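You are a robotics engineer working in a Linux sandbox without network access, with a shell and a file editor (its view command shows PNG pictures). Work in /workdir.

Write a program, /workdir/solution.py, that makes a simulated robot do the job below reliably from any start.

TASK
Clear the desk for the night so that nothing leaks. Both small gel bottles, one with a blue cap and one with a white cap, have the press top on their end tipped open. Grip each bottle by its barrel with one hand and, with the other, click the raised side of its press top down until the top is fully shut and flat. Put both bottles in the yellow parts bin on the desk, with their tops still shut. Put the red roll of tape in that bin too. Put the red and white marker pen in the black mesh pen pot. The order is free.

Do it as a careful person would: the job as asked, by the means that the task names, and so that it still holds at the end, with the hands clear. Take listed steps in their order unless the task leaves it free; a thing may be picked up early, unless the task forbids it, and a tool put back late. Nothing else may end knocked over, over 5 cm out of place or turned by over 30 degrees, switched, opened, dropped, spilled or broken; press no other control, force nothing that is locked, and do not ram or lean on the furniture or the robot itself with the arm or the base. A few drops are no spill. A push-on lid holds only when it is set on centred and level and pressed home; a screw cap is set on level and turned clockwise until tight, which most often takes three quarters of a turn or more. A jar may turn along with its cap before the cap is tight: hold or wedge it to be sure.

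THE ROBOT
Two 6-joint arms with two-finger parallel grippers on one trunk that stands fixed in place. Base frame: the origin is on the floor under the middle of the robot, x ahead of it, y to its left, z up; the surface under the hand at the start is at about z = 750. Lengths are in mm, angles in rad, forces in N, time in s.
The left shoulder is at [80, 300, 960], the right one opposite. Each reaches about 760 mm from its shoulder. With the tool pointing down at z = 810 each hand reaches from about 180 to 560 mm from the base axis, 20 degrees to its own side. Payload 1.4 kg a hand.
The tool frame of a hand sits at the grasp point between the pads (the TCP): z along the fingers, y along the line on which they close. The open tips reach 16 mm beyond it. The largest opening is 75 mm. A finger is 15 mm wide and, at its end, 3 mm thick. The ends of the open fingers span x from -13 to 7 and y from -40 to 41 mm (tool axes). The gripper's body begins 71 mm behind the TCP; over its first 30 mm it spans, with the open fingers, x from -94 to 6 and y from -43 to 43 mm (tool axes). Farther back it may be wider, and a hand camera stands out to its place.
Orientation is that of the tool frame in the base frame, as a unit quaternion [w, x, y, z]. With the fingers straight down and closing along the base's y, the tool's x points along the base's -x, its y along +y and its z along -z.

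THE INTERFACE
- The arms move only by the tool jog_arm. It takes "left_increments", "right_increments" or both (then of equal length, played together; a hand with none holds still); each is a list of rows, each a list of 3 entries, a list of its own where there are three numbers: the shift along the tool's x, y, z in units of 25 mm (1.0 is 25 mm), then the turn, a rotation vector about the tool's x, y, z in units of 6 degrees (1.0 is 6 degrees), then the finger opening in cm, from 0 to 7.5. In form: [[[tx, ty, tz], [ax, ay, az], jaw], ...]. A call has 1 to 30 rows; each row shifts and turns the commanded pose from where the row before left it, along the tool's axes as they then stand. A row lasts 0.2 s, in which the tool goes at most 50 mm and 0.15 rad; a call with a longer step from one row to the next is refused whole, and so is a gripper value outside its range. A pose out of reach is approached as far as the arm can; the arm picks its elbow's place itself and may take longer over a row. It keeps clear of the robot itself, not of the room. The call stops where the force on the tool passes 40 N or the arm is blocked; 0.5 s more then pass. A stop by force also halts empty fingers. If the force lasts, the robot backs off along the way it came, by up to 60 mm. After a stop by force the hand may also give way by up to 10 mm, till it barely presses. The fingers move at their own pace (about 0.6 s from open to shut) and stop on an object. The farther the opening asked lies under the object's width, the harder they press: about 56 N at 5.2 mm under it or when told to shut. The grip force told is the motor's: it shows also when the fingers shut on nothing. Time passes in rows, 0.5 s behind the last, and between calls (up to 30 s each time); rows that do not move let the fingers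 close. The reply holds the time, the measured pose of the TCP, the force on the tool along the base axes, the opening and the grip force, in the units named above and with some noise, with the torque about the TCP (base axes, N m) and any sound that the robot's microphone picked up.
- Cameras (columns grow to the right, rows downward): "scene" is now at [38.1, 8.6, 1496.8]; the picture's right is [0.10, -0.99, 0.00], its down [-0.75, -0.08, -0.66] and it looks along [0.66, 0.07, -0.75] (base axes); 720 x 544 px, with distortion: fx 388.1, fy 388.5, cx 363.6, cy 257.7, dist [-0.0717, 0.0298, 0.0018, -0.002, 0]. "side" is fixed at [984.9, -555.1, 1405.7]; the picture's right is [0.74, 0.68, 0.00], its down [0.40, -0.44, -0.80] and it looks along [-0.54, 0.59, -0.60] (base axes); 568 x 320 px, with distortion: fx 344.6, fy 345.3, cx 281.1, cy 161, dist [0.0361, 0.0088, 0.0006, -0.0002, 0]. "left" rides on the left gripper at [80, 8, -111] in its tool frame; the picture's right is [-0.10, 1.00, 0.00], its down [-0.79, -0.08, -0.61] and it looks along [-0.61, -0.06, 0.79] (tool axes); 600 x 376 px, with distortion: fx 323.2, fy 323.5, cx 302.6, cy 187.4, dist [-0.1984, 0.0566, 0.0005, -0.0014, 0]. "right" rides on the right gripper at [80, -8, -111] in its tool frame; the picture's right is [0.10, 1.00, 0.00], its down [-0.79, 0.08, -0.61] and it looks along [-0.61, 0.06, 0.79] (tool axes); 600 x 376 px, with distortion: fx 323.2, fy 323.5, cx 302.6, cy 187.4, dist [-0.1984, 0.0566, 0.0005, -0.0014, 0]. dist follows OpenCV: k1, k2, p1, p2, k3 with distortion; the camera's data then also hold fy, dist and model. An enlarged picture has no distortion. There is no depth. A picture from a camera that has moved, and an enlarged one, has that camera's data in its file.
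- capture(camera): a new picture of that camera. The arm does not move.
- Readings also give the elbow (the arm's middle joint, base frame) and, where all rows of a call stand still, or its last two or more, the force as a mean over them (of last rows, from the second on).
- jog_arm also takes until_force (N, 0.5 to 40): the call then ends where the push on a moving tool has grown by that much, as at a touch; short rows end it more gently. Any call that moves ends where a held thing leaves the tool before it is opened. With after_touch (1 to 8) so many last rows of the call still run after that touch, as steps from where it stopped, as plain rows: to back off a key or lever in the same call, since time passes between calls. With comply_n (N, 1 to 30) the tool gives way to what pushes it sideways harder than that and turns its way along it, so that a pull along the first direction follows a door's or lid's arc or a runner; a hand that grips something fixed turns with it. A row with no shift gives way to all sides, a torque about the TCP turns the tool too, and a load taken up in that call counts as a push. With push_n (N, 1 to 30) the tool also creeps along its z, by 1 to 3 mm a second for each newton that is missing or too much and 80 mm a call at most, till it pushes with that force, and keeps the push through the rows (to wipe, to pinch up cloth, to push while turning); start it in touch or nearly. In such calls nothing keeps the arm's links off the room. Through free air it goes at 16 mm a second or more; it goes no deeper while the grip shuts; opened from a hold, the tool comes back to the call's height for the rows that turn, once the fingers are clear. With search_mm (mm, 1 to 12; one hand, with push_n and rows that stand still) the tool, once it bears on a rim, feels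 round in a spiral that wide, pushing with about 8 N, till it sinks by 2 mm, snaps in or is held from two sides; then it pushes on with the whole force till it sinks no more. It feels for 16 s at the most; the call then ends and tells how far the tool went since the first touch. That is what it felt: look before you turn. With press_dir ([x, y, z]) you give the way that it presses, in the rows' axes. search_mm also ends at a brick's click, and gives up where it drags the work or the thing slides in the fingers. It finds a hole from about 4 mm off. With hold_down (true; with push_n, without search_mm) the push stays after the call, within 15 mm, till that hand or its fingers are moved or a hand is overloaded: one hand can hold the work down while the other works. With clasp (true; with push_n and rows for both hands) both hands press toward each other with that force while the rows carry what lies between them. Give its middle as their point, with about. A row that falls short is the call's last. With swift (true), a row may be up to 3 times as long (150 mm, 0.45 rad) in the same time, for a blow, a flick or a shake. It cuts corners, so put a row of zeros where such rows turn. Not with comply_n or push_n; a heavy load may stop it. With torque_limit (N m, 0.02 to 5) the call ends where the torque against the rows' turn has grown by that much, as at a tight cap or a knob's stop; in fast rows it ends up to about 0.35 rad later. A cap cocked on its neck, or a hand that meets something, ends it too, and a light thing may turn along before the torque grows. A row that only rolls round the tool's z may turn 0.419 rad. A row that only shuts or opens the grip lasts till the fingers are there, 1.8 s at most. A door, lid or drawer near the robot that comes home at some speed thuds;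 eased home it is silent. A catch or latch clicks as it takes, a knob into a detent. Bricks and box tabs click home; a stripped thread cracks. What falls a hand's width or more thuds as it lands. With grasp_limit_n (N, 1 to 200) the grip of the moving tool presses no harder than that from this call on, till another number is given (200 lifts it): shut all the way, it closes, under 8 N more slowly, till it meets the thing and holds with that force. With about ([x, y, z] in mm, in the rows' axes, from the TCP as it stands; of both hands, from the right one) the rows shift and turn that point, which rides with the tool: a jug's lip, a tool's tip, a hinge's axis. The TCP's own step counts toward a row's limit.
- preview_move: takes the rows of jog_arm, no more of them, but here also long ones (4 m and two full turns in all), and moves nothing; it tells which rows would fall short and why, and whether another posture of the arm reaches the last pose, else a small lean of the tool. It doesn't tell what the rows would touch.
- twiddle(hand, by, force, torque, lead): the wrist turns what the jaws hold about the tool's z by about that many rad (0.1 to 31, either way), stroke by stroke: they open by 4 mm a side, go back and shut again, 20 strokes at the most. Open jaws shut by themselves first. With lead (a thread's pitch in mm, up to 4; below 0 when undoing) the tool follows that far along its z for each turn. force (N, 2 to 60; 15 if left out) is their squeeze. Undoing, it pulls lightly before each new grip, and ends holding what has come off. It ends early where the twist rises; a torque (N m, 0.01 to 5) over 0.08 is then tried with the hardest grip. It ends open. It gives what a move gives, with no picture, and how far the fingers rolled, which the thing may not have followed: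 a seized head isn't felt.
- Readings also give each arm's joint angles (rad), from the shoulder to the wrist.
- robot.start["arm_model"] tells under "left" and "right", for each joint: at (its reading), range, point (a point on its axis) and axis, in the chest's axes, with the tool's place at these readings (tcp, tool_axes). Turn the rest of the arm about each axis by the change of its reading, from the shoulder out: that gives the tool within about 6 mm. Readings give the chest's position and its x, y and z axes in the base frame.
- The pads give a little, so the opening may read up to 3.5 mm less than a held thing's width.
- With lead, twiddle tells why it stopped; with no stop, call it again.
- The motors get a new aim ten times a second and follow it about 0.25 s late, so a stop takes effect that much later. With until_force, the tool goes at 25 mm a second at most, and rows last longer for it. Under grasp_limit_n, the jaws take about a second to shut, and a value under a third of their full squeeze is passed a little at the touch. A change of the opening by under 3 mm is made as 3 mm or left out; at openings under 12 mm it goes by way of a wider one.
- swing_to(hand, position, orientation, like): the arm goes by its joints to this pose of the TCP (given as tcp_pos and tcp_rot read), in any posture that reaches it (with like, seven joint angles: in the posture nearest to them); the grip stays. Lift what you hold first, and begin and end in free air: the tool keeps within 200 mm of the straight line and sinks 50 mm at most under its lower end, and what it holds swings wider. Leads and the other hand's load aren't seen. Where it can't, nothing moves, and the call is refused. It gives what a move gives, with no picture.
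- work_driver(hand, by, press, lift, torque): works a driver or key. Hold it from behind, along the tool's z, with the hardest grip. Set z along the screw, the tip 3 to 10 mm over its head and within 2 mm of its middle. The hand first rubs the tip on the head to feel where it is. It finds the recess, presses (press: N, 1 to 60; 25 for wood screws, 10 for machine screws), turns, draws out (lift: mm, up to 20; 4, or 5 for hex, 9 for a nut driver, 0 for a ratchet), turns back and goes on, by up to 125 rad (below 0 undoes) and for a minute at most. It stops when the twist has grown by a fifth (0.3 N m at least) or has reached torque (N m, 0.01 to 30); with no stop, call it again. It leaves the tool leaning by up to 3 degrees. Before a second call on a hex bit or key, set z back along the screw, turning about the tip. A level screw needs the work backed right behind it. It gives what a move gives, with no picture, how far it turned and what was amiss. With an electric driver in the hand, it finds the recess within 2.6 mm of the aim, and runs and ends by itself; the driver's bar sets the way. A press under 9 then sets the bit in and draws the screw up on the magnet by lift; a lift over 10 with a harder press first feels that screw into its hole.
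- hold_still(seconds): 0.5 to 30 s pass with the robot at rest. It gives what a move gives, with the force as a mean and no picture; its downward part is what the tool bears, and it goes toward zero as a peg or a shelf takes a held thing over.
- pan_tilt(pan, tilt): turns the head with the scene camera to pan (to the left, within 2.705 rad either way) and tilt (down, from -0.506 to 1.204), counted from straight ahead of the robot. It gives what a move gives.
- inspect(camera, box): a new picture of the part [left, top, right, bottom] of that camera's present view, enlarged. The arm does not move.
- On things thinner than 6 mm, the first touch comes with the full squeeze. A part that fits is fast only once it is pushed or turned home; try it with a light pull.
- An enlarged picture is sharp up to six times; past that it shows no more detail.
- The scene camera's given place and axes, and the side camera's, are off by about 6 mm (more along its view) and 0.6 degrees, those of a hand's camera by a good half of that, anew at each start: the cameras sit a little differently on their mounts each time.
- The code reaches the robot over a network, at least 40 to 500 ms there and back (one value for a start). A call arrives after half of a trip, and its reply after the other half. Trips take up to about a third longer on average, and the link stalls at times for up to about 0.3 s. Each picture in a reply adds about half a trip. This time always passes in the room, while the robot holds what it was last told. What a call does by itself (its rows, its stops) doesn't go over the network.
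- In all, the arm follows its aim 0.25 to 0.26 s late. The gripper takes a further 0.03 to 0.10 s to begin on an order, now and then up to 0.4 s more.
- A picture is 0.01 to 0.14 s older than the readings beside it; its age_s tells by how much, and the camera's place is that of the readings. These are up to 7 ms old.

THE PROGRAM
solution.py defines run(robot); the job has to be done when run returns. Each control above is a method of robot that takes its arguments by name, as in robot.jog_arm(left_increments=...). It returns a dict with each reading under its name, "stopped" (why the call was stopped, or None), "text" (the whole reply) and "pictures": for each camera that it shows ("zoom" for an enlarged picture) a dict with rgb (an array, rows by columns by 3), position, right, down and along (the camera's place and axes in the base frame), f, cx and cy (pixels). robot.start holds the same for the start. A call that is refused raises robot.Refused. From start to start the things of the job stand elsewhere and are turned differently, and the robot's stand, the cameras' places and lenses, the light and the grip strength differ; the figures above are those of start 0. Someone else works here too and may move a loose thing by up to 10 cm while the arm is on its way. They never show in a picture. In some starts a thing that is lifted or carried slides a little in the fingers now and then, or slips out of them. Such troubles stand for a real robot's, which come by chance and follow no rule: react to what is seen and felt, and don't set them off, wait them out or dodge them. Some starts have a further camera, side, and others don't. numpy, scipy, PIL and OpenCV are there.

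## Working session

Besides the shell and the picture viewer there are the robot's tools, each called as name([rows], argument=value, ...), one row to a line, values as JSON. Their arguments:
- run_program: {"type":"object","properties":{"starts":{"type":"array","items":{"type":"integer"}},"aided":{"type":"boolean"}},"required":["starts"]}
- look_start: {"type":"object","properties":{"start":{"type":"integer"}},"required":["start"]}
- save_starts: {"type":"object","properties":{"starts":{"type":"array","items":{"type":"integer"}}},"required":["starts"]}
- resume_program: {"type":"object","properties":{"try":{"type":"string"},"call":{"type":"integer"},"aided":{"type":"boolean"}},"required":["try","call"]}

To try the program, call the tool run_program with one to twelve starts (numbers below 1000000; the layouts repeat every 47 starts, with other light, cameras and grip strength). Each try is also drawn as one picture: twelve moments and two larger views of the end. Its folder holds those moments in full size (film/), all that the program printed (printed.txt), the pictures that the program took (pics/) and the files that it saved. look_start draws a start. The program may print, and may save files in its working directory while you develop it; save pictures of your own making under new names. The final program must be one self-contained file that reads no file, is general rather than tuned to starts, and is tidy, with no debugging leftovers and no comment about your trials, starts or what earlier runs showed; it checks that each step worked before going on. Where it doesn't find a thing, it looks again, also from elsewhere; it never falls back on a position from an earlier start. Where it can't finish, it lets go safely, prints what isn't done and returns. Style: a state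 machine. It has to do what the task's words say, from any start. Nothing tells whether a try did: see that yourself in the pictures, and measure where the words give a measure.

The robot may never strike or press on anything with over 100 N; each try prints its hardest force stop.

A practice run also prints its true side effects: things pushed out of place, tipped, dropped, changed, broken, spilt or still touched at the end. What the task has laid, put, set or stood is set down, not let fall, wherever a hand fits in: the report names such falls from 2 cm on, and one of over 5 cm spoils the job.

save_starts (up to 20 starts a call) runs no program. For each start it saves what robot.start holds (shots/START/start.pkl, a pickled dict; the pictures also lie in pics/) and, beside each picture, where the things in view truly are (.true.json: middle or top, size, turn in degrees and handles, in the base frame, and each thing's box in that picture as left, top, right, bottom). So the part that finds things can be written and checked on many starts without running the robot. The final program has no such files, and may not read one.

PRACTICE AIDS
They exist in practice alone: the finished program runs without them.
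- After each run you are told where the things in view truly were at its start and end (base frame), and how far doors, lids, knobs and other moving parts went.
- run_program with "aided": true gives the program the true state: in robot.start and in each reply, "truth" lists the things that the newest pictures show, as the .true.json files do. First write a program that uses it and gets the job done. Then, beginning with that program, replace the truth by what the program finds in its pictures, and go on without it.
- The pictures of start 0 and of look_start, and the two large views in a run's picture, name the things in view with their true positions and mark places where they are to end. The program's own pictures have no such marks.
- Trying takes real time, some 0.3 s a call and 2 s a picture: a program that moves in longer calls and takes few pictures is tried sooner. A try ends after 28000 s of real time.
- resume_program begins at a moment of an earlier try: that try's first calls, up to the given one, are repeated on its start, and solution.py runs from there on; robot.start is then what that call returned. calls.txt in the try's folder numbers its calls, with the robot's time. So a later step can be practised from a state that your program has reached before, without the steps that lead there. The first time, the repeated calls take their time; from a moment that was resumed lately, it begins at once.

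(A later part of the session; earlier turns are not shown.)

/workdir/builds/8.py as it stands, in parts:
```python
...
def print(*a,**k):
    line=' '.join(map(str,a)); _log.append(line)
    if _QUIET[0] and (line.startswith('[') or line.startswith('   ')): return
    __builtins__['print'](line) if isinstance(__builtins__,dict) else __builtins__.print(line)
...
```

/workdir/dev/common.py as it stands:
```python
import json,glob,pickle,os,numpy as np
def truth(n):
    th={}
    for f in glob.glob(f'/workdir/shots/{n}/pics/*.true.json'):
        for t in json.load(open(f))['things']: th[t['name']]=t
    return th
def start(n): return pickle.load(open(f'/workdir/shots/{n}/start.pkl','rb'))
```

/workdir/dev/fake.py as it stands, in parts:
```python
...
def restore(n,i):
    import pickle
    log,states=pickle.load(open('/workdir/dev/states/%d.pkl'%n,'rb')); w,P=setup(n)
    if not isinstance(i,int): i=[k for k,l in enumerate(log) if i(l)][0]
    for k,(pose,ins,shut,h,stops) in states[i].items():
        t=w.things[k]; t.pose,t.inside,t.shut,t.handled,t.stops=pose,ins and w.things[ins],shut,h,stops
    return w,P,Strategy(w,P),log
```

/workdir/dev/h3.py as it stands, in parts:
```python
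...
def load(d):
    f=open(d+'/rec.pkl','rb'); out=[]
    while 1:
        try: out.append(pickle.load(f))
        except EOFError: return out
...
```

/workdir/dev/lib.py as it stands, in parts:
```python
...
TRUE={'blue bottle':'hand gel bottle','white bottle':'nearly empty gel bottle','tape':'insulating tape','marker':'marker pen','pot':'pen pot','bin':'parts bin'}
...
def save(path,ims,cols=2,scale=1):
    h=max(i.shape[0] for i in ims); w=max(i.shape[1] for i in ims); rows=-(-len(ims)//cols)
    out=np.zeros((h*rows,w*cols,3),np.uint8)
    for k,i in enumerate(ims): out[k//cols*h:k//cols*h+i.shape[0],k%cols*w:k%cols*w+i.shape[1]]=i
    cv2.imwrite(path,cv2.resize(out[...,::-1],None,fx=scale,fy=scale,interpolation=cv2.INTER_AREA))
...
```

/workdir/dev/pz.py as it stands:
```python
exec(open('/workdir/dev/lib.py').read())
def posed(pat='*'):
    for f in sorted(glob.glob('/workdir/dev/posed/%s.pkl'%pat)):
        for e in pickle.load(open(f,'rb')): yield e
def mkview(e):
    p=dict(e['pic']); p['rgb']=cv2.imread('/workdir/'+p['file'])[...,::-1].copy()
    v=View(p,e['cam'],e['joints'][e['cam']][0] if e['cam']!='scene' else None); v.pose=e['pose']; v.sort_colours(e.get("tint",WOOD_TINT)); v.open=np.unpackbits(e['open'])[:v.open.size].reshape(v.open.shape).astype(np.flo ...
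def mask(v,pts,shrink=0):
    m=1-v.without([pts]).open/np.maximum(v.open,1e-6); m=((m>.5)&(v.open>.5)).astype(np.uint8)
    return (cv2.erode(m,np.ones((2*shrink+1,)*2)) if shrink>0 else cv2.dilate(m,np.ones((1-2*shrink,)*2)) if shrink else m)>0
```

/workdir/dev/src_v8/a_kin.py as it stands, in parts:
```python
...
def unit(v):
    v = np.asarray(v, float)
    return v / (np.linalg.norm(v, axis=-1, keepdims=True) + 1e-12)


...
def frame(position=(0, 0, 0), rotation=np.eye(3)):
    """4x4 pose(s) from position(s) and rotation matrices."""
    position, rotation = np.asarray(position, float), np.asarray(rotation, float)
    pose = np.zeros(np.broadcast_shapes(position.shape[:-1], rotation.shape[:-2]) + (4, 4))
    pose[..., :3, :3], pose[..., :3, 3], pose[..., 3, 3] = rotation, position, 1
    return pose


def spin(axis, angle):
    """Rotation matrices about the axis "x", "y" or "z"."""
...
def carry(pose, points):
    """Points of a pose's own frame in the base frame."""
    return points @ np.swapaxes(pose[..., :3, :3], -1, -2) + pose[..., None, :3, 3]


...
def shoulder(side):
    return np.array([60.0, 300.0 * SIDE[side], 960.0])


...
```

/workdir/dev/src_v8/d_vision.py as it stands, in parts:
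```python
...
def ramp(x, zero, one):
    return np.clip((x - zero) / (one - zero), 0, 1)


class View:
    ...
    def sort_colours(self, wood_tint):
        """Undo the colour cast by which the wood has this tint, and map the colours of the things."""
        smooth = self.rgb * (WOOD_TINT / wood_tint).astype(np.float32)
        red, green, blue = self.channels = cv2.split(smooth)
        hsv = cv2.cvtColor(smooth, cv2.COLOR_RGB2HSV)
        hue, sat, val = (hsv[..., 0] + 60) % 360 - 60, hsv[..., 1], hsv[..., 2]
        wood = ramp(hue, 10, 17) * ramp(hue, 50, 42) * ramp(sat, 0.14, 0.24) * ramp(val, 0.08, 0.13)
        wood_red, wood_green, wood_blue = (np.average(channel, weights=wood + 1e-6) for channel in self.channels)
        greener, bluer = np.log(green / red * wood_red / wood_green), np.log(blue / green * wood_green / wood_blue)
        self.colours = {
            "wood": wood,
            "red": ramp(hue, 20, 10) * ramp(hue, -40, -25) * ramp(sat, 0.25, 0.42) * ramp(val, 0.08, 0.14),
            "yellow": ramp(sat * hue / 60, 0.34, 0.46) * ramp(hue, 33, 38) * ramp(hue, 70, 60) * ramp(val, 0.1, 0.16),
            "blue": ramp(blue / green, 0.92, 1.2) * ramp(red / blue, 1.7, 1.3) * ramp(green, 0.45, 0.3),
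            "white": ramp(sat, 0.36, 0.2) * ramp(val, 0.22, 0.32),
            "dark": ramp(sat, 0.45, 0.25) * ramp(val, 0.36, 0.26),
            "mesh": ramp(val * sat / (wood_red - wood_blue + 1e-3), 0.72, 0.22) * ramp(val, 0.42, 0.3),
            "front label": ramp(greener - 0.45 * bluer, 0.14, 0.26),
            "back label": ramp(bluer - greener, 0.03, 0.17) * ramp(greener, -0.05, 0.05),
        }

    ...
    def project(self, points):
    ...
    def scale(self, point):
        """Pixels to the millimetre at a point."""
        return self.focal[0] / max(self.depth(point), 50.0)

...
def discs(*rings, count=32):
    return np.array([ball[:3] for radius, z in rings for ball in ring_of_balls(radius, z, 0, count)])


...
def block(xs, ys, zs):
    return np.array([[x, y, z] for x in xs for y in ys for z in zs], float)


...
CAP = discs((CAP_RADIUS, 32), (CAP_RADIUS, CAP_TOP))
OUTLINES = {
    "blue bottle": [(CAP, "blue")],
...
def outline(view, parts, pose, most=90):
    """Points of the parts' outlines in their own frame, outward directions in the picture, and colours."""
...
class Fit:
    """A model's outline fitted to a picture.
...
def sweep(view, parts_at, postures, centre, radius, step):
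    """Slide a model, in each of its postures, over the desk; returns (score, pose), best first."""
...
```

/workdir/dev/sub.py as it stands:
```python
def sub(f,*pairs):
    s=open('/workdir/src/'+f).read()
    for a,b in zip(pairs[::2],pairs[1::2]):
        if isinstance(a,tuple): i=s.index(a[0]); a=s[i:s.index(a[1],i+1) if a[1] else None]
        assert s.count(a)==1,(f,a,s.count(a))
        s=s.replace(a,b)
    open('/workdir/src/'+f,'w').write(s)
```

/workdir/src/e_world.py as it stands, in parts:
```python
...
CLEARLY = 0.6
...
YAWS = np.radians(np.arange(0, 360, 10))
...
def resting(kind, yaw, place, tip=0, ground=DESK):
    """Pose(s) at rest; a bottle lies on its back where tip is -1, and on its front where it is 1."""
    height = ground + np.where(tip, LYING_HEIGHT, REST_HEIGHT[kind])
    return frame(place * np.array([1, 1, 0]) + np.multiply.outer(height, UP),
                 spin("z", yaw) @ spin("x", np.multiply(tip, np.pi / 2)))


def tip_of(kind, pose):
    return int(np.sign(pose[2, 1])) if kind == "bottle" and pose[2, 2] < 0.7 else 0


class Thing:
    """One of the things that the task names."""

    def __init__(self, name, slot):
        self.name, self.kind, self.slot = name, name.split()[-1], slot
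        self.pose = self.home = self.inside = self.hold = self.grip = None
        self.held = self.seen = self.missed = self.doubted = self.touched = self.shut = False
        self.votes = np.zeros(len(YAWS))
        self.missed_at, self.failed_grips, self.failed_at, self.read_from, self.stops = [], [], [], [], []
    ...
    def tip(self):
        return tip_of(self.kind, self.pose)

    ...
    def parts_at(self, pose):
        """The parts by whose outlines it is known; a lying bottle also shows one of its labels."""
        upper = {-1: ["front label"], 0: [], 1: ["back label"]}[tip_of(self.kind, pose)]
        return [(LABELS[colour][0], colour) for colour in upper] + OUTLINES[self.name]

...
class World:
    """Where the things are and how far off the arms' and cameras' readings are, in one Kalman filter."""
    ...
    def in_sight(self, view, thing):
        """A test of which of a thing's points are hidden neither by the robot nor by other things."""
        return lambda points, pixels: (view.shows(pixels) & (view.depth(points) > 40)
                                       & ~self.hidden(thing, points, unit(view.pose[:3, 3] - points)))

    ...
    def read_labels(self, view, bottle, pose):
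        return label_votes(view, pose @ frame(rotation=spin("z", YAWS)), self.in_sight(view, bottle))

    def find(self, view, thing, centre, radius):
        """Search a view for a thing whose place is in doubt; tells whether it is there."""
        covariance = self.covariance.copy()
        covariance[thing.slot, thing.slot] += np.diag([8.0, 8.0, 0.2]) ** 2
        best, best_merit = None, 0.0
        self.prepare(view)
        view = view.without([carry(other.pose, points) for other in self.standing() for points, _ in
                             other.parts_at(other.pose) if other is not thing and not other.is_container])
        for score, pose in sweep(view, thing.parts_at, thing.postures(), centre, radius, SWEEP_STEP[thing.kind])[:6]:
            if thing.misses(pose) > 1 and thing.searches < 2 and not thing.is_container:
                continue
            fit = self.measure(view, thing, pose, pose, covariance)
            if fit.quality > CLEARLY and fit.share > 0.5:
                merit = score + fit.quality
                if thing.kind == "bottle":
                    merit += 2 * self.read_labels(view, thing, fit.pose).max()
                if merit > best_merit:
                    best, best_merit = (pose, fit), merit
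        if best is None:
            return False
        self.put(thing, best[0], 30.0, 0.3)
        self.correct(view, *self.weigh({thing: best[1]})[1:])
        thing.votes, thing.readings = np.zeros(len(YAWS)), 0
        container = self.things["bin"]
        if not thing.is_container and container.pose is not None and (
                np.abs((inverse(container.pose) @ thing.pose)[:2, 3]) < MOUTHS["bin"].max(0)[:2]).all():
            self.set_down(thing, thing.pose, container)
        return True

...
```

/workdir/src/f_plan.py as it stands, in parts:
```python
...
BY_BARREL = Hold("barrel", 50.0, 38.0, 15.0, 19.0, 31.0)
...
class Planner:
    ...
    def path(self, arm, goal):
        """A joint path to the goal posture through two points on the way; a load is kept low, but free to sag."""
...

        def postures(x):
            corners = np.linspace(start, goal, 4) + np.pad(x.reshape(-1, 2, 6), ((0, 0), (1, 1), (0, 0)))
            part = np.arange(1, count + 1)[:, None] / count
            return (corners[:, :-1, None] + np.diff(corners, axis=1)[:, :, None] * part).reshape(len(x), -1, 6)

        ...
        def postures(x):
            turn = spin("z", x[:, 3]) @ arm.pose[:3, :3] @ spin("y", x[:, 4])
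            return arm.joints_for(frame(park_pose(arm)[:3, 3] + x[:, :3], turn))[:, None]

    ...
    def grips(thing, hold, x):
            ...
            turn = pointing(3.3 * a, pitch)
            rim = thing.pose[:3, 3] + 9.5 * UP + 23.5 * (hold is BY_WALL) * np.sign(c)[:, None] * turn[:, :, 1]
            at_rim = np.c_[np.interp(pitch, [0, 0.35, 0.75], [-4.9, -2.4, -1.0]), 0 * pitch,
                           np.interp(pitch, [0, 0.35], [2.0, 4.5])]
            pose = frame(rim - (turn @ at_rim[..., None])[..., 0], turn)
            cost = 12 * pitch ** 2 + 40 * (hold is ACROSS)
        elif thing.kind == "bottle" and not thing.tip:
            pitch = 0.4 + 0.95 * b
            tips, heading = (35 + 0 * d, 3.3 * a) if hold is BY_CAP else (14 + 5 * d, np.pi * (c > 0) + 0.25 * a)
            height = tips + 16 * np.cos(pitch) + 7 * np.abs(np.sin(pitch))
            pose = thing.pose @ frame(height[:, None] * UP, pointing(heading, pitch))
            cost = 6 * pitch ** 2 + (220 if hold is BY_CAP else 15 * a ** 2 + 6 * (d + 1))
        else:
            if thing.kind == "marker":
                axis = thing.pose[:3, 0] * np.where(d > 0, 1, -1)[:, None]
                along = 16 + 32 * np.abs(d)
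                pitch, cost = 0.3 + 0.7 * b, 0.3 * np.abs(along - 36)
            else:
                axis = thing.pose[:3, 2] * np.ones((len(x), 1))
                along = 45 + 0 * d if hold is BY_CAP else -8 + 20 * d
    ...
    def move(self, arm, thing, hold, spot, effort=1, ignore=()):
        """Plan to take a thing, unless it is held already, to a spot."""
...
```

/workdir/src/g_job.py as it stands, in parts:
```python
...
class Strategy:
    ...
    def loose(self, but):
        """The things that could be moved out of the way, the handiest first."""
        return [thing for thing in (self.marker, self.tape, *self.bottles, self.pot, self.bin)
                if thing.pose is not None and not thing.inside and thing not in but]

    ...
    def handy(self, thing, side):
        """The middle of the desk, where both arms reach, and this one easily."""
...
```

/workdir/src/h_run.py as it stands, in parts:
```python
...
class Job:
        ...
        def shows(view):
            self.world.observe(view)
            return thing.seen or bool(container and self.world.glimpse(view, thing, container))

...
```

```bash
cd /workdir; export OMP_NUM_THREADS=1; cat > dev/x5.py <<'E'
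exec(open('/workdir/dev/pz.py').read())
a=np.arange(24)*np.pi/12
def oval(k,z): return np.c_[19*k*np.cos(a),12.5*k*np.sin(a),0*a+z]
BARREL=np.vstack([oval(.9,-44.5),oval(1,-41),oval(1,18),oval(.8,24)])
ims=[]; rng=np.random.default_rng(1); items=[]
for e in posed():
    for n in('blue bottle','white bottle'):
        p=e['poses'].get(n)
        if p is not None and n in e['q'] and e['q'][n][3] and abs(unit(e['pose'][:3,3]-p[:3,3])[2])<.8: items.append((e,n))
print(len(items))
for k in rng.permutation(len(items)):
    e,n=items[k]; p=e['poses'][n]; v=mkview(e); s=v.scale(p[:3,3]); u,y=v.project(p[:3,3]+[0,0,5])
    if s<.9 or not v.shows(v.project(carry(p,BARREL))).all(): continue
    M=np.array([[1,0,-u],[0,1,-y]])*1.7/s+[[0,0,55],[0,0,100]]
    sm=np.dstack(v.channels); hsv=cv2.cvtColor(sm,cv2.COLOR_RGB2HSV); hue,sat,val=(hsv[...,0]+60)%360-60,hsv[...,1],hsv[...,2]
    ws=np.average(sat,weights=v.colours['wood']+1e-6)
    pale=np.maximum(ramp(sat/ws,.85,.6),ramp(hue,50,65))
    sp,nn,cc=outline(v,[(BARREL,'x')],p,40); px=v.project(carry(p,sp))@M[:,:2].T+M[:,2]
    row=[cv2.warpAffine((im.clip(0,1)*255).astype(np.uint8),M,(110,200)) for im in(v.rgb,np.dstack([pale]*3))]
    for q in px: cv2.circle(row[1],(int(q[0]),int(q[1])),1,(255,0,0),-1)
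    ims.append(np.hstack(row))
    if len(ims)==28: break
save('view/m.png',ims,7,1)
E
python3 dev/x5.py; cat /tmp/dall.txt
```

```text
328
5 taL>69 whL.75 whR!40 whL>122 blR.c321 blL!47 blL>47 maR>41  41s
```

View /workdir/view/m.png

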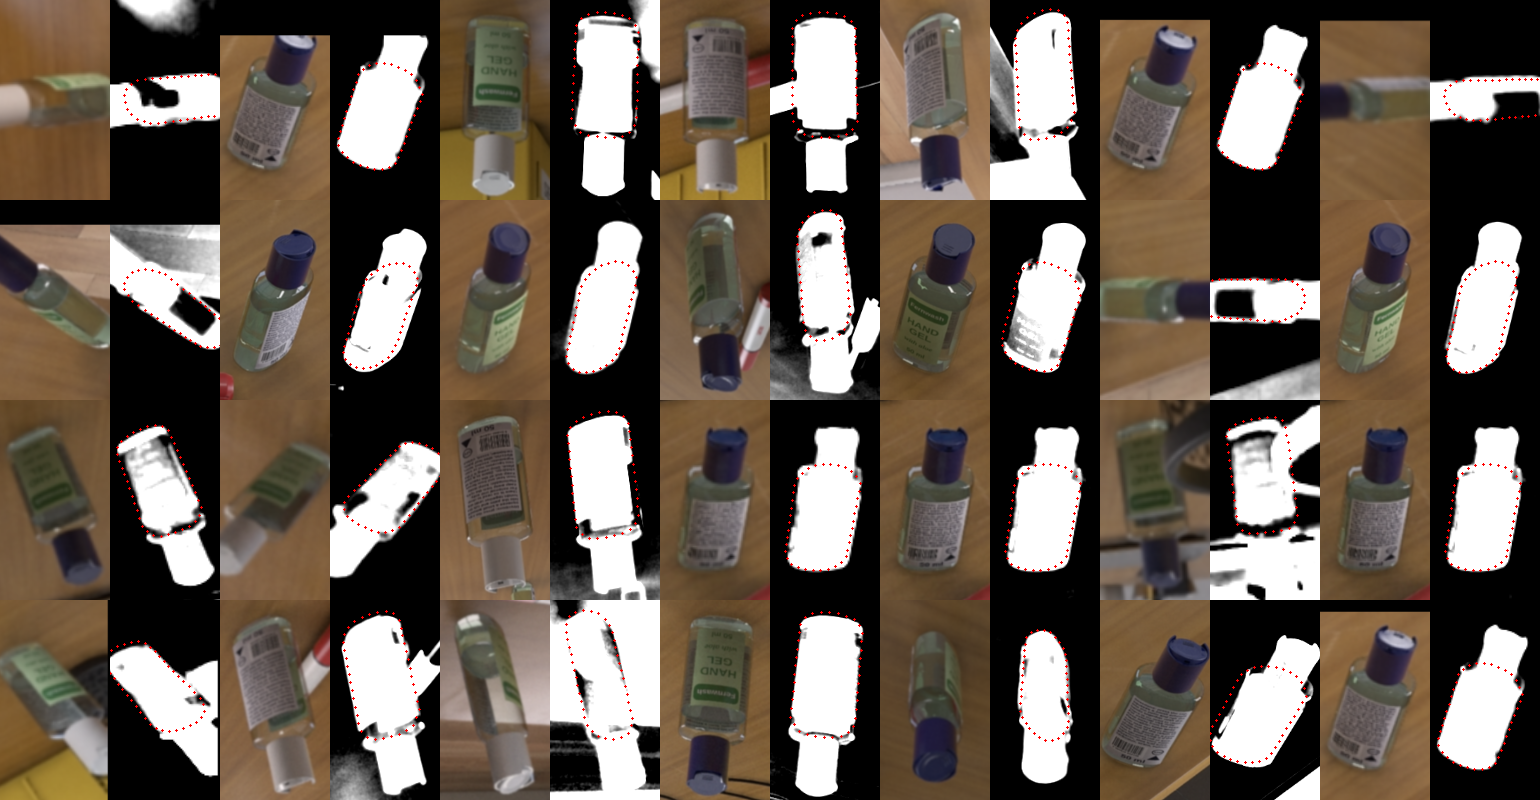

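```bash
cd /workdir; export OMP_NUM_THREADS=1; cat /tmp/dall.txt; grep -n "tip" src/*.py | grep -v -i "fingertip\|tips\b" | cut -c1-170; for r in 021_start7 028_start13 029_start17; do grep -c lying runs/$r/log.txt; done; ls runs | tr '\n' ' '
```

```text
5 taL>69 whL.75 whR!40 whL>122 blR.c321 blL!47 blL>47 maR>41  41s
6 biL~181(144) taL>123 whL.86 whR!45 whL>47 maL>57 blR.99 blR.101 blL!69 blL.104 blL>48 biL~247(31)  99s
src/e_world.py:23:def resting(kind, yaw, place, tip=0, ground=DESK):
src/e_world.py:24:    """Pose(s) at rest; a bottle lies on its back where tip is -1, and on its front where it is 1."""
src/e_world.py:25:    height = ground + np.where(tip, LYING_HEIGHT, REST_HEIGHT[kind])
src/e_world.py:26:    return frame(place * np.array([1, 1, 0]) + np.multiply.outer(height, UP),
src/e_world.py:27:                 spin("z", yaw) @ spin("x", np.multiply(tip, np.pi / 2)))
src/e_world.py:30:def tip_of(kind, pose):
src/e_world.py:46:    def tip(self):
src/e_world.py:47:        return tip_of(self.kind, self.pose)
src/e_world.py:60:        return self.kind in ("tape", "marker") or bool(self.tip)
src/e_world.py:65:        return self.kind not in ("marker", "bin") and not self.tip
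src/e_world.py:69:        upper = {-1: ["front label"], 0: [], 1: ["back label"]}[tip_of(self.kind, pose)]
src/e_world.py:76:            postures += [resting(self.kind, YAWS, 0, tip) for tip in (-1, 1)]
src/e_world.py:129:            pose = resting(thing.kind, yaw_of(pose), pose[:3, 3], tip_of(thing.kind, pose), ground)
src/e_world.py:348:            if thing.seen and thing.kind == "bottle" and not thing.tip:
src/f_plan.py:32:        return [BY_CAP, BY_FLANKS] if thing.tip else [BY_BARREL, BY_CAP]
src/f_plan.py:242:        elif thing.kind == "bottle" and not thing.tip:
src/f_plan.py:428:        tip = turn[..., 0] * 0.5 - turn[..., 1] * 3.5 * np.sign(turn[..., 2:, 1]) + turn[..., 2] * 14
src/f_plan.py:429:        return frame(carry(stand, np.array([[0, lever, CAP_TOP]]))[..., 0, :] - tip, turn)
src/f_plan.py:442:        tip = thing.tip * (x[:, 6] > 0)
src/f_plan.py:443:        flat = (tip != 0) | (thing.kind == "tape")
src/f_plan.py:444:        rest = resting(thing.kind, x[:, 2], carry(self.container.pose, x[:, :3] * [1, 1, 0]), tip, CONTAINER_FLOOR)
src/f_plan.py:479:        tip = thing.tip * (x[:, 3] > 0)
src/f_plan.py:480:        pose = resting(thing.kind, x[:, 2], x[:, :3], tip)
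src/f_plan.py:481:        return pose, self.wish(pose) + self.world.off_desk(thing.kind, pose) + 150 * np.abs(tip)
src/g_job.py:149:        if thing.tip:
src/g_job.py:260:        stay = None if bottle.tip or bottle.inside else cheapest(self.planner.station(arm, bottle) for arm in self.arms)
src/h_run.py:77:        return [bottle for bottle in self.strategy.bottles if bottle in self.world.standing() and not bottle.tip
105
64
3
004_start0 005_start5 006_start0 007_start22 008_start12 008_start3 008_start43 009_start1 010_start3 011_start3 012_start3 013_start3 014_start21 015_start21 016_start0 016_start3 017_start12 017_start3 017_start5 018_start1 018_start12 018_start2 019_start1 020_start1 021_start4 021_start6 021_start7 022_start6 022_start7 022_start8 023_start8 024_start8 025_start8 026_start8 027_start8 028_start10 028_start11 028_start13 028_start33 028_start41 028_start9 029_start13 029_start17 029_start19 029_start43 029_start45 029_start6 030_start17 031_start17 032_start17 
```

```bash
cd /workdir; ps aux | grep dry | head -3; export OMP_NUM_THREADS=1; python3 - <<'E'
exec(open('/workdir/dev/sub.py').read())
sub('e_world.py',('def resting(kind','class Thing:'),'''def resting(kind, yaw, place, lying=False, ground=DESK):
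    """Pose(s) at rest; a bottle that has fallen over is taken to lie on its front."""
    height = ground + np.where(lying, LYING_HEIGHT, REST_HEIGHT[kind])
    return frame(place * np.array([1, 1, 0]) + np.multiply.outer(height, UP),
                 spin("z", yaw) @ spin("x", np.multiply(lying, np.pi / 2)))


def is_lying(kind, pose):
    return bool(kind == "bottle" and pose[2, 2] < 0.7)


''',
'''    def tip(self):
        return tip_of(self.kind, self.pose)''','''    def lying(self):
        return is_lying(self.kind, self.pose)''',
'or bool(self.tip)','or self.lying','("marker", "bin") and not self.tip','("marker", "bin") and not self.lying',
('        """The parts by whose outlines','    def postures'),'''        """The parts by whose outlines it is known; for a lying bottle the cap is not enough."""
        return OUTLINES[self.name] + WHOLE_BOTTLE * is_lying(self.kind, pose)

''',
'postures += [resting(self.kind, YAWS, 0, tip) for tip in (-1, 1)]','postures.append(resting(self.kind, YAWS, 0, True))',
'tip_of(thing.kind, pose), ground','is_lying(thing.kind, pose), ground','"bottle" and not thing.tip','"bottle" and not thing.lying')
sub('f_plan.py','if thing.tip else [BY_BARREL','if thing.lying else [BY_BARREL','"bottle" and not thing.tip:','"bottle" and not thing.lying:',
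'''        tip = thing.tip * (x[:, 6] > 0)
        flat = (tip != 0) | (thing.kind == "tape")''','''        lying = thing.lying & (x[:, 6] > 0)
        flat = lying | (thing.kind == "tape")''','[1, 1, 0]), tip, CONTAINER','[1, 1, 0]), lying, CONTAINER',
'''        tip = thing.tip * (x[:, 3] > 0)
        pose = resting(thing.kind, x[:, 2], x[:, :3], tip)''','''        lying = thing.lying & (x[:, 3] > 0)
        pose = resting(thing.kind, x[:, 2], x[:, :3], lying)''','150 * np.abs(tip)','150 * lying')
sub('g_job.py','if thing.tip:','if thing.lying:','bottle.tip or','bottle.lying or')
sub('h_run.py','not bottle.tip','not bottle.lying')
sub('d_vision.py','''        wood_red, wood_green, wood_blue = (np.average(channel, weights=wood + 1e-6) for channel in self.channels)
''','''        wood_red, wood_green, wood_blue, wood_sat = (np.average(image, weights=wood + 1e-6)
                                                     for image in (red, green, blue, sat))
''','''            "dark":''','''            "pale": np.maximum(ramp(sat / wood_sat, 0.85, 0.6), ramp(hue, 50, 65)),
            "dark":''',
'''OUTLINES = {''','''BARREL = discs((17, -44.5), (19, -41), (19, 18), (15, 24)) * [1, 12.5 / 19, 1]
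WHOLE_BOTTLE = [(BARREL, "pale"), (discs((CAP_RADIUS, 20), (CAP_RADIUS, CAP_TOP)), "pale")]
OUTLINES = {''')
E
cat > dev/x6.py <<'E'
exec(open('/workdir/dev/pz.py').read())
from common import start
class R: pass
r=R(); r.start=start(0); w=World(r); rng=np.random.default_rng(0)
items=[(e,n) for e in posed() for n in('blue bottle','white bottle') if e['cam']==sys.argv[1][:5] or (sys.argv[1]=='hand' and e['cam']!='scene') if e['poses'].get(n) is not None and n in e['q'] and e['q'][n][1]>.8]
def whole(v,b,pose):
    lee=np.diag(np.r_[4,4,1,.03,.03,.1]**2)
    return Fit(v,OUTLINES[b.name]+WHOLE_BOTTLE,pose,pose,lee,w.in_sight(v,b),5.)
for k in rng.permutation(len(items))[:int(sys.argv[2])]:
    e,n=items[k]; v=mkview(e); b=w.things[n]; p=e['poses'][n]
    for m,t in w.things.items(): t.pose=e['poses'][m]; t.home=p
    out=[]
    for post in (b.postures()[:1],b.postures()[1:]):
        c=sweep(v,b.parts_at,post,p[:3,3],70,3.)
        if not c: out.append('   none'); continue
        s,pose=c[0]; f=Fit(v,b.parts_at(pose),pose,pose,np.diag(np.r_[4,4,1,.03,.03,.1]**2),w.in_sight(v,b),5.)
        votes=w.read_labels(v,b,f.pose)
        best=f.pose@frame(rotation=spin('z',YAWS[votes.argmax()]))
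        out.append('s%.2f q%.2f v%.2f whole %.2f d%2.0f'%(s,f.quality,votes.max(),whole(v,b,best if len(post)==1 else f.pose).quality,np.linalg.norm(pose[:2,3]-p[:2,3])))
    print(n[:2],'%.1f'%v.scale(p[:3,3]),'%.2f'%unit(v.pose[:3,3]-p[:3,3])[2],' | '.join(out),flush=True)
E
python3 dev/x6.py scene 40
```

```text
agent     9022  0.0  0.0   4320  2676 ?        S    14:56   0:00 grep dry
wh 0.6 0.82 s0.89 q0.94 v0.02 whole 0.89 d 2 | s0.46 q0.48 v-0.00 whole 0.49 d41
wh 0.6 0.82 s0.90 q0.97 v0.02 whole 0.87 d 2 | s0.51 q0.50 v0.01 whole 0.51 d17
bl 0.6 0.74 s0.44 q0.63 v0.06 whole 0.77 d 2 | s0.58 q0.83 v0.01 whole 0.84 d29
wh 1.4 0.92 s0.70 q0.82 v0.23 whole 0.73 d 2 | s0.39 q0.31 v-0.11 whole 0.31 d11
bl 0.6 0.83 s0.74 q1.00 v0.13 whole 0.79 d 2 | s0.47 q0.54 v0.07 whole 0.55 d14
bl 1.5 0.73 s0.98 q0.99 v0.55 whole 0.84 d 2 | s0.77 q0.61 v0.29 whole 0.63 d32
bl 0.6 0.76 s0.77 q0.97 v0.04 whole 0.77 d 2 | s0.57 q0.72 v0.03 whole 0.74 d24
bl 0.6 0.77 s0.71 q1.00 v0.03 whole 0.90 d 2 | s0.52 q0.58 v0.01 whole 0.59 d26
bl 0.6 0.83 s0.72 q1.00 v0.11 whole 0.89 d 2 | s0.48 q0.59 v0.06 whole 0.60 d13
wh 1.3 0.87 s0.91 q0.83 v0.16 whole 0.77 d 2 | s0.62 q0.51 v0.08 whole 0.52 d 2
wh 0.7 0.89 s0.69 q0.88 v0.11 whole 0.76 d 2 | s0.37 q0.47 v-0.01 whole 0.47 d 5
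wh 2.2 0.82 s0.83 q0.90 v0.28 whole 0.77 d 2 | s0.53 q0.40 v0.13 whole 0.41 d13
bl 2.2 0.83 s0.91 q0.87 v0.26 whole 0.78 d 2 | s0.55 q0.55 v0.15 whole 0.55 d11
wh 0.6 0.82 s0.89 q0.97 v0.02 whole 0.87 d 2 | s0.51 q0.51 v0.01 whole 0.51 d17
bl 0.5 0.73 s0.71 q1.00 v0.14 whole 0.78 d 2 | s0.63 q0.77 v0.04 whole 0.74 d34
bl 0.6 0.85 s0.83 q1.00 v0.14 whole 0.84 d 2 | s0.39 q0.47 v0.06 whole 0.56 d24
bl 0.5 0.73 s0.73 q1.00 v0.14 whole 0.77 d 2 | s0.64 q0.77 v0.04 whole 0.75 d34
bl 0.6 0.77 s0.74 q1.00 v0.02 whole 0.82 d 2 | s0.49 q0.60 v0.01 whole 0.57 d26
bl 0.6 0.83 s0.74 q1.00 v0.13 whole 0.78 d 2 | s0.46 q0.57 v0.07 whole 0.56 d17
bl 0.6 0.83 s0.78 q1.00 v0.11 whole 0.90 d 2 | s0.50 q0.59 v0.06 whole 0.53 d13
bl 0.6 0.73 s0.69 q1.00 v0.14 whole 0.86 d 2 | s0.73 q0.78 v0.05 whole 0.80 d35
bl 0.6 0.77 s0.72 q1.00 v0.03 whole 0.83 d 2 | s0.51 q0.57 v0.02 whole 0.58 d26
bl 0.5 0.72 s0.76 q0.89 v0.08 whole 0.84 d 5 | s0.67 q0.88 v0.04 whole 0.86 d35
wh 0.6 0.80 s0.85 q0.97 v0.04 whole 0.82 d 2 | s0.42 q0.55 v-0.02 whole 0.55 d19
bl 0.6 0.78 s0.76 q1.00 v0.02 whole 0.84 d 2 | s0.59 q0.66 v-0.03 whole 0.73 d23
bl 0.6 0.78 s0.75 q1.00 v0.02 whole 0.84 d 2 | s0.57 q0.68 v-0.03 whole 0.73 d26
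wh 0.7 0.88 s0.77 q0.84 v0.11 whole 0.74 d 2 | s0.37 q0.50 v0.01 whole 0.50 d 6
wh 0.6 0.87 s0.81 q1.00 v0.10 whole 0.86 d 2 | s0.45 q0.56 v-0.00 whole 0.56 d 5
wh 0.4 0.86 s0.42 q0.63 v0.00 whole 0.65 d13 | s0.46 q0.51 v-0.00 whole 0.51 d64
bl 0.6 0.74 s0.78 q1.00 v0.13 whole 0.93 d 2 | s0.60 q0.83 v0.05 whole 0.82 d32
bl 1.0 0.72 s0.90 q0.84 v0.37 whole 0.76 d 5 | s0.75 q0.73 v0.16 whole 0.73 d32
bl 0.3 0.77 s0.48 q1.00 v0.00 whole 0.83 d 2 | s0.46 q0.71 v-0.00 whole 0.74 d25
bl 0.5 0.72 s0.82 q1.00 v0.14 whole 0.85 d 2 | s0.68 q0.76 v0.04 whole 0.79 d35
wh 2.3 0.80 s0.80 q0.74 v0.01 whole 0.69 d 2 | s0.57 q0.66 v0.05 whole 0.66 d16
bl 2.2 0.83 s0.92 q0.86 v0.23 whole 0.84 d 2 | s0.53 q0.56 v0.09 whole 0.53 d13
bl 1.3 0.74 s0.68 q0.82 v0.48 whole 0.80 d 2 | s0.54 q0.75 v0.14 whole 0.76 d29
bl 1.4 0.75 s0.98 q1.00 v0.41 whole 0.82 d 2 | s0.76 q0.66 v0.04 whole 0.67 d31
bl 0.6 0.73 s0.46 q0.63 v0.09 whole 0.79 d 2 | s0.57 q0.82 v0.02 whole 0.84 d29
bl 0.6 0.74 s0.45 q0.53 v0.02 whole 0.46 d14 | s0.59 q0.83 v0.01 whole 0.84 d29
wh 0.6 0.85 s0.76 q0.81 v0.06 whole 0.80 d 2 | s0.44 q0.28 v-0.02 whole 0.30 d40
```

```bash
cd /workdir; export OMP_NUM_THREADS=1; python3 - <<'E'
import sys,glob,pickle; sys.path.insert(0,'dev')
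for d in sorted(glob.glob('runs/0[12]*')+glob.glob('runs/03*')):
    g=glob.glob(d+'/**/rec.pkl',recursive=True)
    if not g: continue
    f=open(g[0],'rb'); c={}
    while 1:
        try: name,kw,rep=pickle.load(f)
        except EOFError: break
        if isinstance(rep,dict) and rep.get('pictures') and rep.get('truth'):
            t=rep['truth']; t=t if isinstance(t,dict) else {x['name']:x for x in t}
            for k,x in t.items():
                if 'gel' in k and x.get('tilt',0)>80 and x['centre'][2]<770: key=(k[:4],int(x['centre'][0]//30*30),int(x['centre'][1]//30*30)); c[key]=c.get(key,0)+1
    if c: print(d,c)
E
```

```text
runs/028_start13 {('near', 480, 30): 18, ('whit', 450, 0): 10, ('near', 510, 30): 12, ('whit', 480, 0): 3, ('near', 510, 0): 24, ('whit', 480, -30): 8}
runs/029_start17 {('hand', 630, 0): 60, ('gel ', 690, 30): 25, ('hand', 660, 0): 17, ('gel ', 690, 0): 5}
```

```bash
cd /workdir; export OMP_NUM_THREADS=1; python3 dev/posed2.py runs/029_start17; cat > dev/x7.py <<'E'
exec(open('/workdir/dev/pz.py').read())
from common import start
class R: pass
r=R(); r.start=start(0); w=World(r); rng=np.random.default_rng(0); ims=[]
items=[(e,n) for e in posed() for n in('blue bottle','white bottle') if TRUE[n] in e['truth'] and e['truth'][TRUE[n]].get('tilt',0)>80]
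for k in rng.permutation(len(items))[:int(sys.argv[1])]:
    e,n=items[k]; v=mkview(e); b=w.things[n]; x=e['truth'][TRUE[n]]; p=frame(np.array(x['centre']))
    if not v.shows(v.project(p[:3,3]+block((-30,30),(-30,30),[0]))).all(): continue
    for m,t in w.things.items(): t.pose=e['poses'][m]; t.home=p
    out=[]; ex=[]
    for post in (b.postures()[:1],b.postures()[1:]):
        c=sweep(v,b.parts_at,post,p[:3,3],70,3.)
        if not c: out.append('   none'); continue
        s,pose=c[0]; f=Fit(v,b.parts_at(pose),pose,pose,np.diag(np.r_[4,4,1,.03,.03,.1]**2),w.in_sight(v,b),5.)
        votes=w.read_labels(v,b,f.pose); ex=[(b.parts_at(pose),f.pose)]
        out.append('s%.2f q%.2f sh%.2f v%.2f =%.2f d%2.0f'%(s,f.quality,f.share,votes.max(),s+f.quality+2*votes.max(),np.linalg.norm(f.pose[:2,3]-p[:2,3])))
    print(n[:2],e['cam'][:2],'%.1f'%v.scale(p[:3,3]),'%.2f'%unit(v.pose[:3,3]-p[:3,3])[2],' | '.join(out),flush=True)
    s=v.scale(p[:3,3]); u,y=v.project(p[:3,3]); M=np.array([[1,0,-u],[0,1,-y]])*1.5/s+[[0,0,100],[0,0,100]]
    im=cv2.warpAffine((v.rgb.clip(0,1)*255).astype(np.uint8),M,(200,200))
    for parts,pose in ex:
        for q in v.project(carry(pose,outline(v,parts,pose,50)[0]))@M[:,:2].T+M[:,2]: cv2.circle(im,(int(q[0]),int(q[1])),1,(255,0,0),-1)
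    ims.append(im)
save('view/m.png',ims[:32],8,1)
E
python3 dev/x7.py 70 | head -40
```

```text
runs/029_start17 104 [ 0.4  0.4  0.2 -2.9  1.1  3. ] [ 0.1  0.7 -0.6  0.9  0.2  2.9]
bl ri 0.9 0.64 s0.27 q0.27 sh1.00 v-0.01 =0.50 d66 | s0.52 q0.57 sh0.88 v0.36 =1.81 d 8
bl ri 0.6 0.41    none | s0.39 q0.47 sh0.72 v0.04 =0.93 d19
wh sc 0.6 0.83 s0.43 q0.58 sh1.00 v-0.05 =0.90 d40 | s0.74 q0.81 sh1.00 v0.20 =1.93 d 2
bl sc 0.5 0.76 s0.29 q0.34 sh1.00 v-0.03 =0.57 d29 | s0.59 q0.74 sh1.00 v0.02 =1.36 d 1
wh sc 0.6 0.83 s0.43 q0.58 sh1.00 v-0.05 =0.90 d40 | s0.75 q0.80 sh1.00 v0.20 =1.94 d 2
bl sc 1.6 0.75 s0.32 q0.30 sh1.00 v0.28 =1.18 d30 | s0.49 q0.63 sh1.00 v0.66 =2.44 d 1
bl sc 1.7 0.75 s0.31 q0.29 sh1.00 v0.29 =1.19 d31 | s0.50 q0.62 sh1.00 v0.66 =2.43 d 1
bl sc 1.1 0.76 s0.31 q0.25 sh1.00 v0.49 =1.55 d 9 | s0.64 q0.45 sh1.00 v0.53 =2.14 d 1
wh sc 1.5 0.84 s0.45 q0.45 sh1.00 v-0.11 =0.68 d36 | s0.86 q0.84 sh1.00 v0.53 =2.75 d 3
bl le 1.0 0.42    none | s0.58 q0.51 sh1.00 v0.19 =1.48 d 3
wh sc 1.5 0.84 s0.45 q0.48 sh1.00 v-0.11 =0.71 d36 | s0.86 q0.87 sh1.00 v0.53 =2.79 d 3
wh sc 0.6 0.84 s0.39 q0.52 sh1.00 v-0.05 =0.80 d36 | s0.87 q0.76 sh1.00 v0.21 =2.04 d 2
wh sc 1.5 0.83 s0.43 q0.46 sh1.00 v-0.13 =0.63 d42 | s0.84 q0.86 sh1.00 v0.51 =2.71 d 3
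bl sc 0.5 0.76 s0.29 q0.34 sh1.00 v-0.03 =0.58 d29 | s0.57 q0.74 sh1.00 v0.02 =1.34 d 1
bl ri 1.8 0.31 s0.14 q0.76 sh0.23 v0.18 =1.26 d32 | s0.49 q0.60 sh0.91 v0.21 =1.51 d 1
bl sc 2.0 0.76 s0.35 q0.32 sh1.00 v0.39 =1.46 d29 | s0.66 q0.70 sh1.00 v0.66 =2.69 d 1
bl sc 1.3 0.76 s0.31 q0.33 sh1.00 v0.10 =0.83 d29 | s0.63 q0.52 sh1.00 v0.51 =2.16 d 1
bl sc 0.5 0.75 s0.25 q0.34 sh1.00 v-0.03 =0.54 d34 | s0.55 q0.72 sh0.96 v0.03 =1.33 d 2
wh sc 1.5 0.83 s0.46 q0.47 sh1.00 v-0.12 =0.68 d41 | s0.81 q0.87 sh1.00 v0.51 =2.69 d 3
bl le 1.0 0.42    none | s0.51 q0.54 sh1.00 v0.16 =1.38 d 4
bl sc 0.5 0.75 s0.32 q0.41 sh1.00 v-0.02 =0.68 d32 | s0.47 q0.73 sh1.00 v0.04 =1.27 d 2
bl sc 0.5 0.75 s0.31 q0.41 sh1.00 v-0.02 =0.68 d31 | s0.45 q0.70 sh1.00 v0.04 =1.23 d 2
wh sc 1.5 0.84 s0.49 q0.42 sh1.00 v-0.13 =0.67 d41 | s0.77 q0.86 sh1.00 v0.51 =2.65 d 3
wh sc 1.5 0.84 s0.44 q0.45 sh1.00 v-0.11 =0.67 d36 | s0.86 q0.88 sh1.00 v0.53 =2.80 d 3
wh sc 0.6 0.84 s0.39 q0.52 sh1.00 v-0.05 =0.80 d38 | s0.65 q0.84 sh1.00 v0.20 =1.89 d 2
wh sc 1.5 0.83 s0.47 q0.46 sh1.00 v-0.13 =0.69 d41 | s0.86 q0.88 sh1.00 v0.51 =2.77 d 3
wh sc 0.6 0.84 s0.41 q0.52 sh1.00 v-0.05 =0.82 d36 | s0.83 q0.76 sh1.00 v0.21 =2.00 d 2
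wh sc 1.5 0.84 s0.42 q0.47 sh1.00 v-0.11 =0.66 d37 | s0.87 q0.87 sh1.00 v0.53 =2.79 d 4
wh sc 1.5 0.84 s0.46 q0.45 sh1.00 v-0.12 =0.68 d36 | s0.91 q0.86 sh1.00 v0.52 =2.82 d 3
bl sc 1.4 0.76 s0.31 q0.33 sh1.00 v0.16 =0.96 d29 | s0.64 q0.52 sh1.00 v0.61 =2.37 d 1
wh sc 1.5 0.84 s0.39 q0.42 sh1.00 v-0.12 =0.57 d38 | s0.84 q0.84 sh1.00 v0.53 =2.73 d 3
bl le 1.4 0.39    none | s0.47 q0.54 sh1.00 v0.30 =1.60 d 2
bl sc 0.5 0.75 s0.31 q0.41 sh1.00 v-0.03 =0.68 d31 | s0.45 q0.69 sh1.00 v0.04 =1.22 d 2
bl sc 1.7 0.76 s0.31 q0.33 sh1.00 v0.32 =1.28 d29 | s0.62 q0.73 sh1.00 v0.66 =2.68 d 1
bl sc 1.4 0.76 s0.33 q0.33 sh1.00 v0.16 =0.98 d29 | s0.64 q0.52 sh1.00 v0.61 =2.37 d 1
bl ri 1.8 0.29 s0.14 q0.60 sh0.28 v0.18 =1.10 d41 | s0.52 q0.58 sh0.97 v0.19 =1.46 d 2
bl sc 1.1 0.76    none | s0.68 q0.54 sh0.61 v-0.09 =1.04 d 2
bl le 1.1 0.44    none |    none
wh sc 0.6 0.83 s0.44 q0.58 sh1.00 v-0.05 =0.92 d40 | s0.76 q0.80 sh1.00 v0.20 =1.96 d 2
wh sc 0.6 0.84 s0.40 q0.52 sh1.00 v-0.05 =0.81 d36 | s0.82 q0.78 sh1.00 v0.20 =2.01 d 2Traceback (most recent call last):
  File "/workdir/dev/x7.py", line 17, in <module>
    print(n[:2],e['cam'][:2],'%.1f'%v.scale(p[:3,3]),'%.2f'%unit(v.pose[:3,3]-p[:3,3])[2],' | '.join(out),flush=True)
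    ~~~~~^^^^^^^^^^^^^^^^^^^^^^^^^^^^^^^^^^^^^^^^^^^^^^^^^^^^^^^^^^^^^^^^^^^^^^^^^^^^^^^^^^^^^^^^^^^^^^^^^^^^^^^^^^^^
BrokenPipeError: [Errno 32] Broken pipe
Exception ignored on flushing sys.stdout:
BrokenPipeError: [Errno 32] Broken pipe
```

View /workdir/view/m.png

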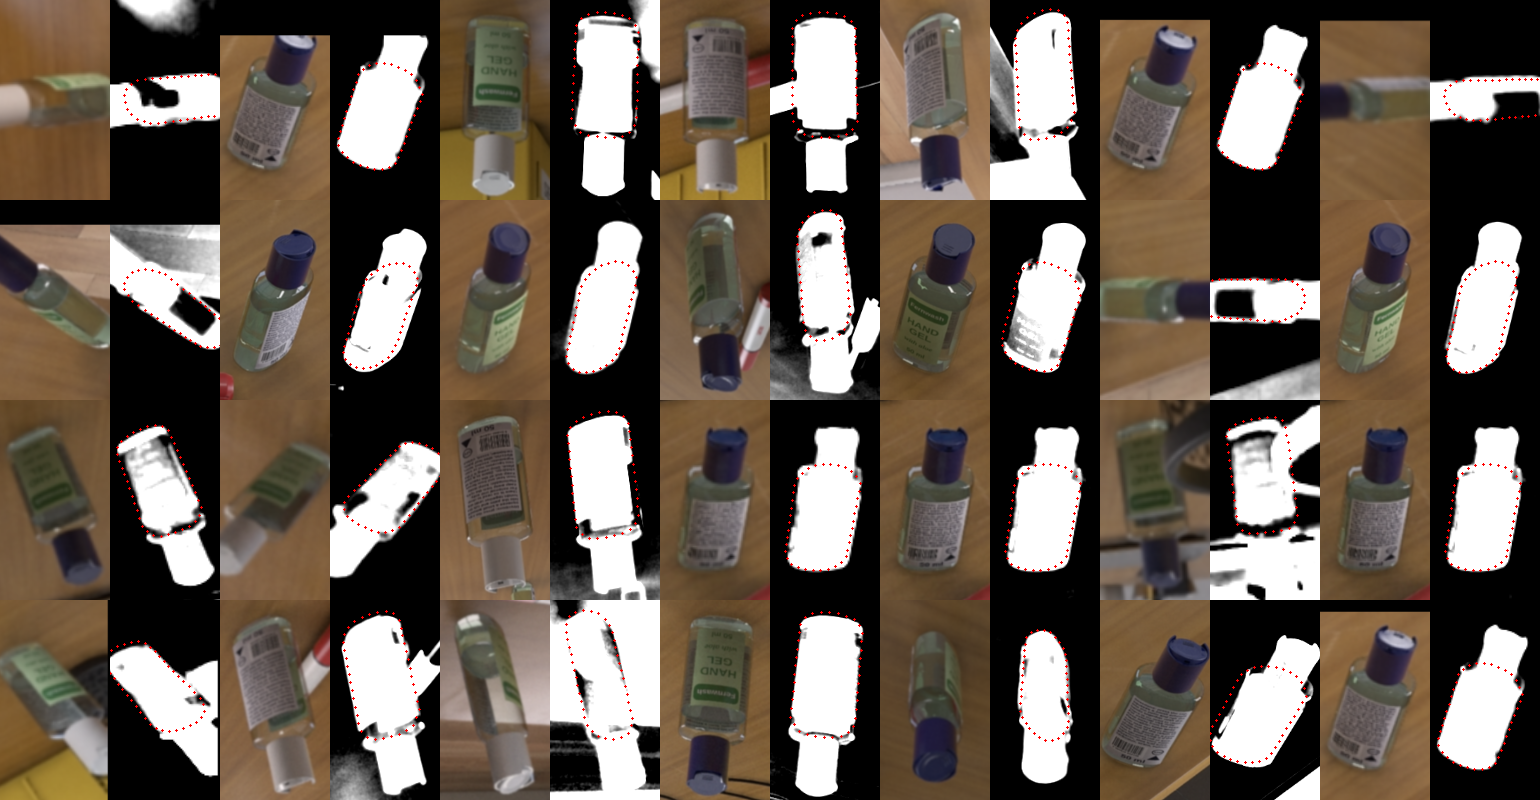

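```bash
cd /workdir; export OMP_NUM_THREADS=1; python3 - <<'E'
exec(open('/workdir/dev/sub.py').read())
sub('e_world.py',('            if fit.quality > CLEARLY and fit.share','        if best is None:'),'''            labels = self.read_labels(view, thing, fit.pose).max() if thing.kind == "bottle" else 0.0
            merit = score + fit.quality + 2 * labels
            if fit.quality + max(labels, 0) / 2 > CLEARLY and fit.quality > 0.3 and fit.share > 0.5 and merit > best_merit:
                best, best_merit = (pose, fit), merit
''')
sub('f_plan.py','(14 + 5 * d,','(12 + 3 * d,','6 * (d + 1))','3 * (d + 1))')
E
sleep 420; cat /tmp/dall.txt
```

```text
5 taL>69 whL.75 whR!40 whL>122 blR.c321 blL!47 blL>47 maR>41  41s
6 biL~181(144) taL>123 whL.86 whR!45 whL>47 maL>57 blR.99 blR.101 blL!69 blL.104 blL>48 biL~247(31)  99s
8 biL~34(128) taL>95 whR.46 whR!24 whR>35 blR.56 blR!24 blL>27 biR~22(0) maR>56  72s
9 poL~43(139) biL~214(161) taL.134 taL>83 whL!28 whL>68 blR.59 blL!27 blL>50 biL~232(0) maL.74 poL~34(0) maL>29  114s
10 biL~20(127) taL>111 whL.62 whR!27 whL>35 blR.98 blR!27 blL>33 biL~39(1) maL>38  56s
11 taL.168 taL>101 whR.46 blR.65 blL!38 blL>95 whR!24 whR>95 maL>36  48s
12 taL>103 whL.57 whL!26 whL>48 blR.68 blL!25 blL>43 maR>45  38s
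13 biL~33(163) taL>86 whL.94 whL!60 whL>51 biL~47(0) blR.c318 blR!44 biL~21(78) blL.140 blL>87 biL~41(0) maL>34  77s
14 biR~22(111) biR~9(169) taL>95 whL.136 whR!83 whR>52 blR.144 blR!84 blL>22 biR~34(0) maR>26  78s
15 biL~12(79) taL>91 whL!122 whL>78 biL~17(0) blR.c291 blR!26 biL~8(45) blL.111 blL>59 biL~30(1) maR.86 maL>34  73s
16 biR~45(107) taL.138 taR>81 whL.64 whL!30 whR>44 blR!69 blR>45 biR~26(0) maL>62  55s
```

```bash
cd /workdir; export OMP_NUM_THREADS=1; cat > dev/x8.py <<'E'
exec(open('/workdir/dev/fake.py').read())
for n in map(int,sys.argv[1:]):
    w,P,S,log=restore(n,lambda l:'.c' in l or '>c' in l); l=[l for l in log if '.c' in l or '>c' in l][0]
    b=[b for b in S.bottles if b.name[:2]==l[:2]][0]
    for a in S.arms:
        d=b.pose[:2,3]-shoulder(a.side)[:2]
        print(n,a.side,b.pose[:2,3],'far %.0f'%np.linalg.norm(d),'long axis off radial %.0f'%np.degrees(np.arccos(abs(unit(d)@b.pose[:2,0]))),[round(P.move(a,b,h,S.handy(b,a.side),ignore=ig).cost) for h,ig in((BY_BARREL,()),(BY_BARREL,S.loose([b])),(BY_CAP,()))])
E
python3 dev/x8.py 5 13 15
```

```text
5 left [ 637. -177.] far 749 long axis off radial 61 [5718, 5710, 298]
5 right [ 637. -177.] far 590 long axis off radial 67 [46, 46, 261]
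13 left [721. -21.] far 735 long axis off radial 53 [5397, 5397, 272]
13 right [721. -21.] far 717 long axis off radial 78 [6004, 6003, 311]
15 left [721. -97.] far 771 long axis off radial 32 [5417, 5416, 5512]
15 right [721. -97.] far 691 long axis off radial 80 [5860, 5859, 287]
```

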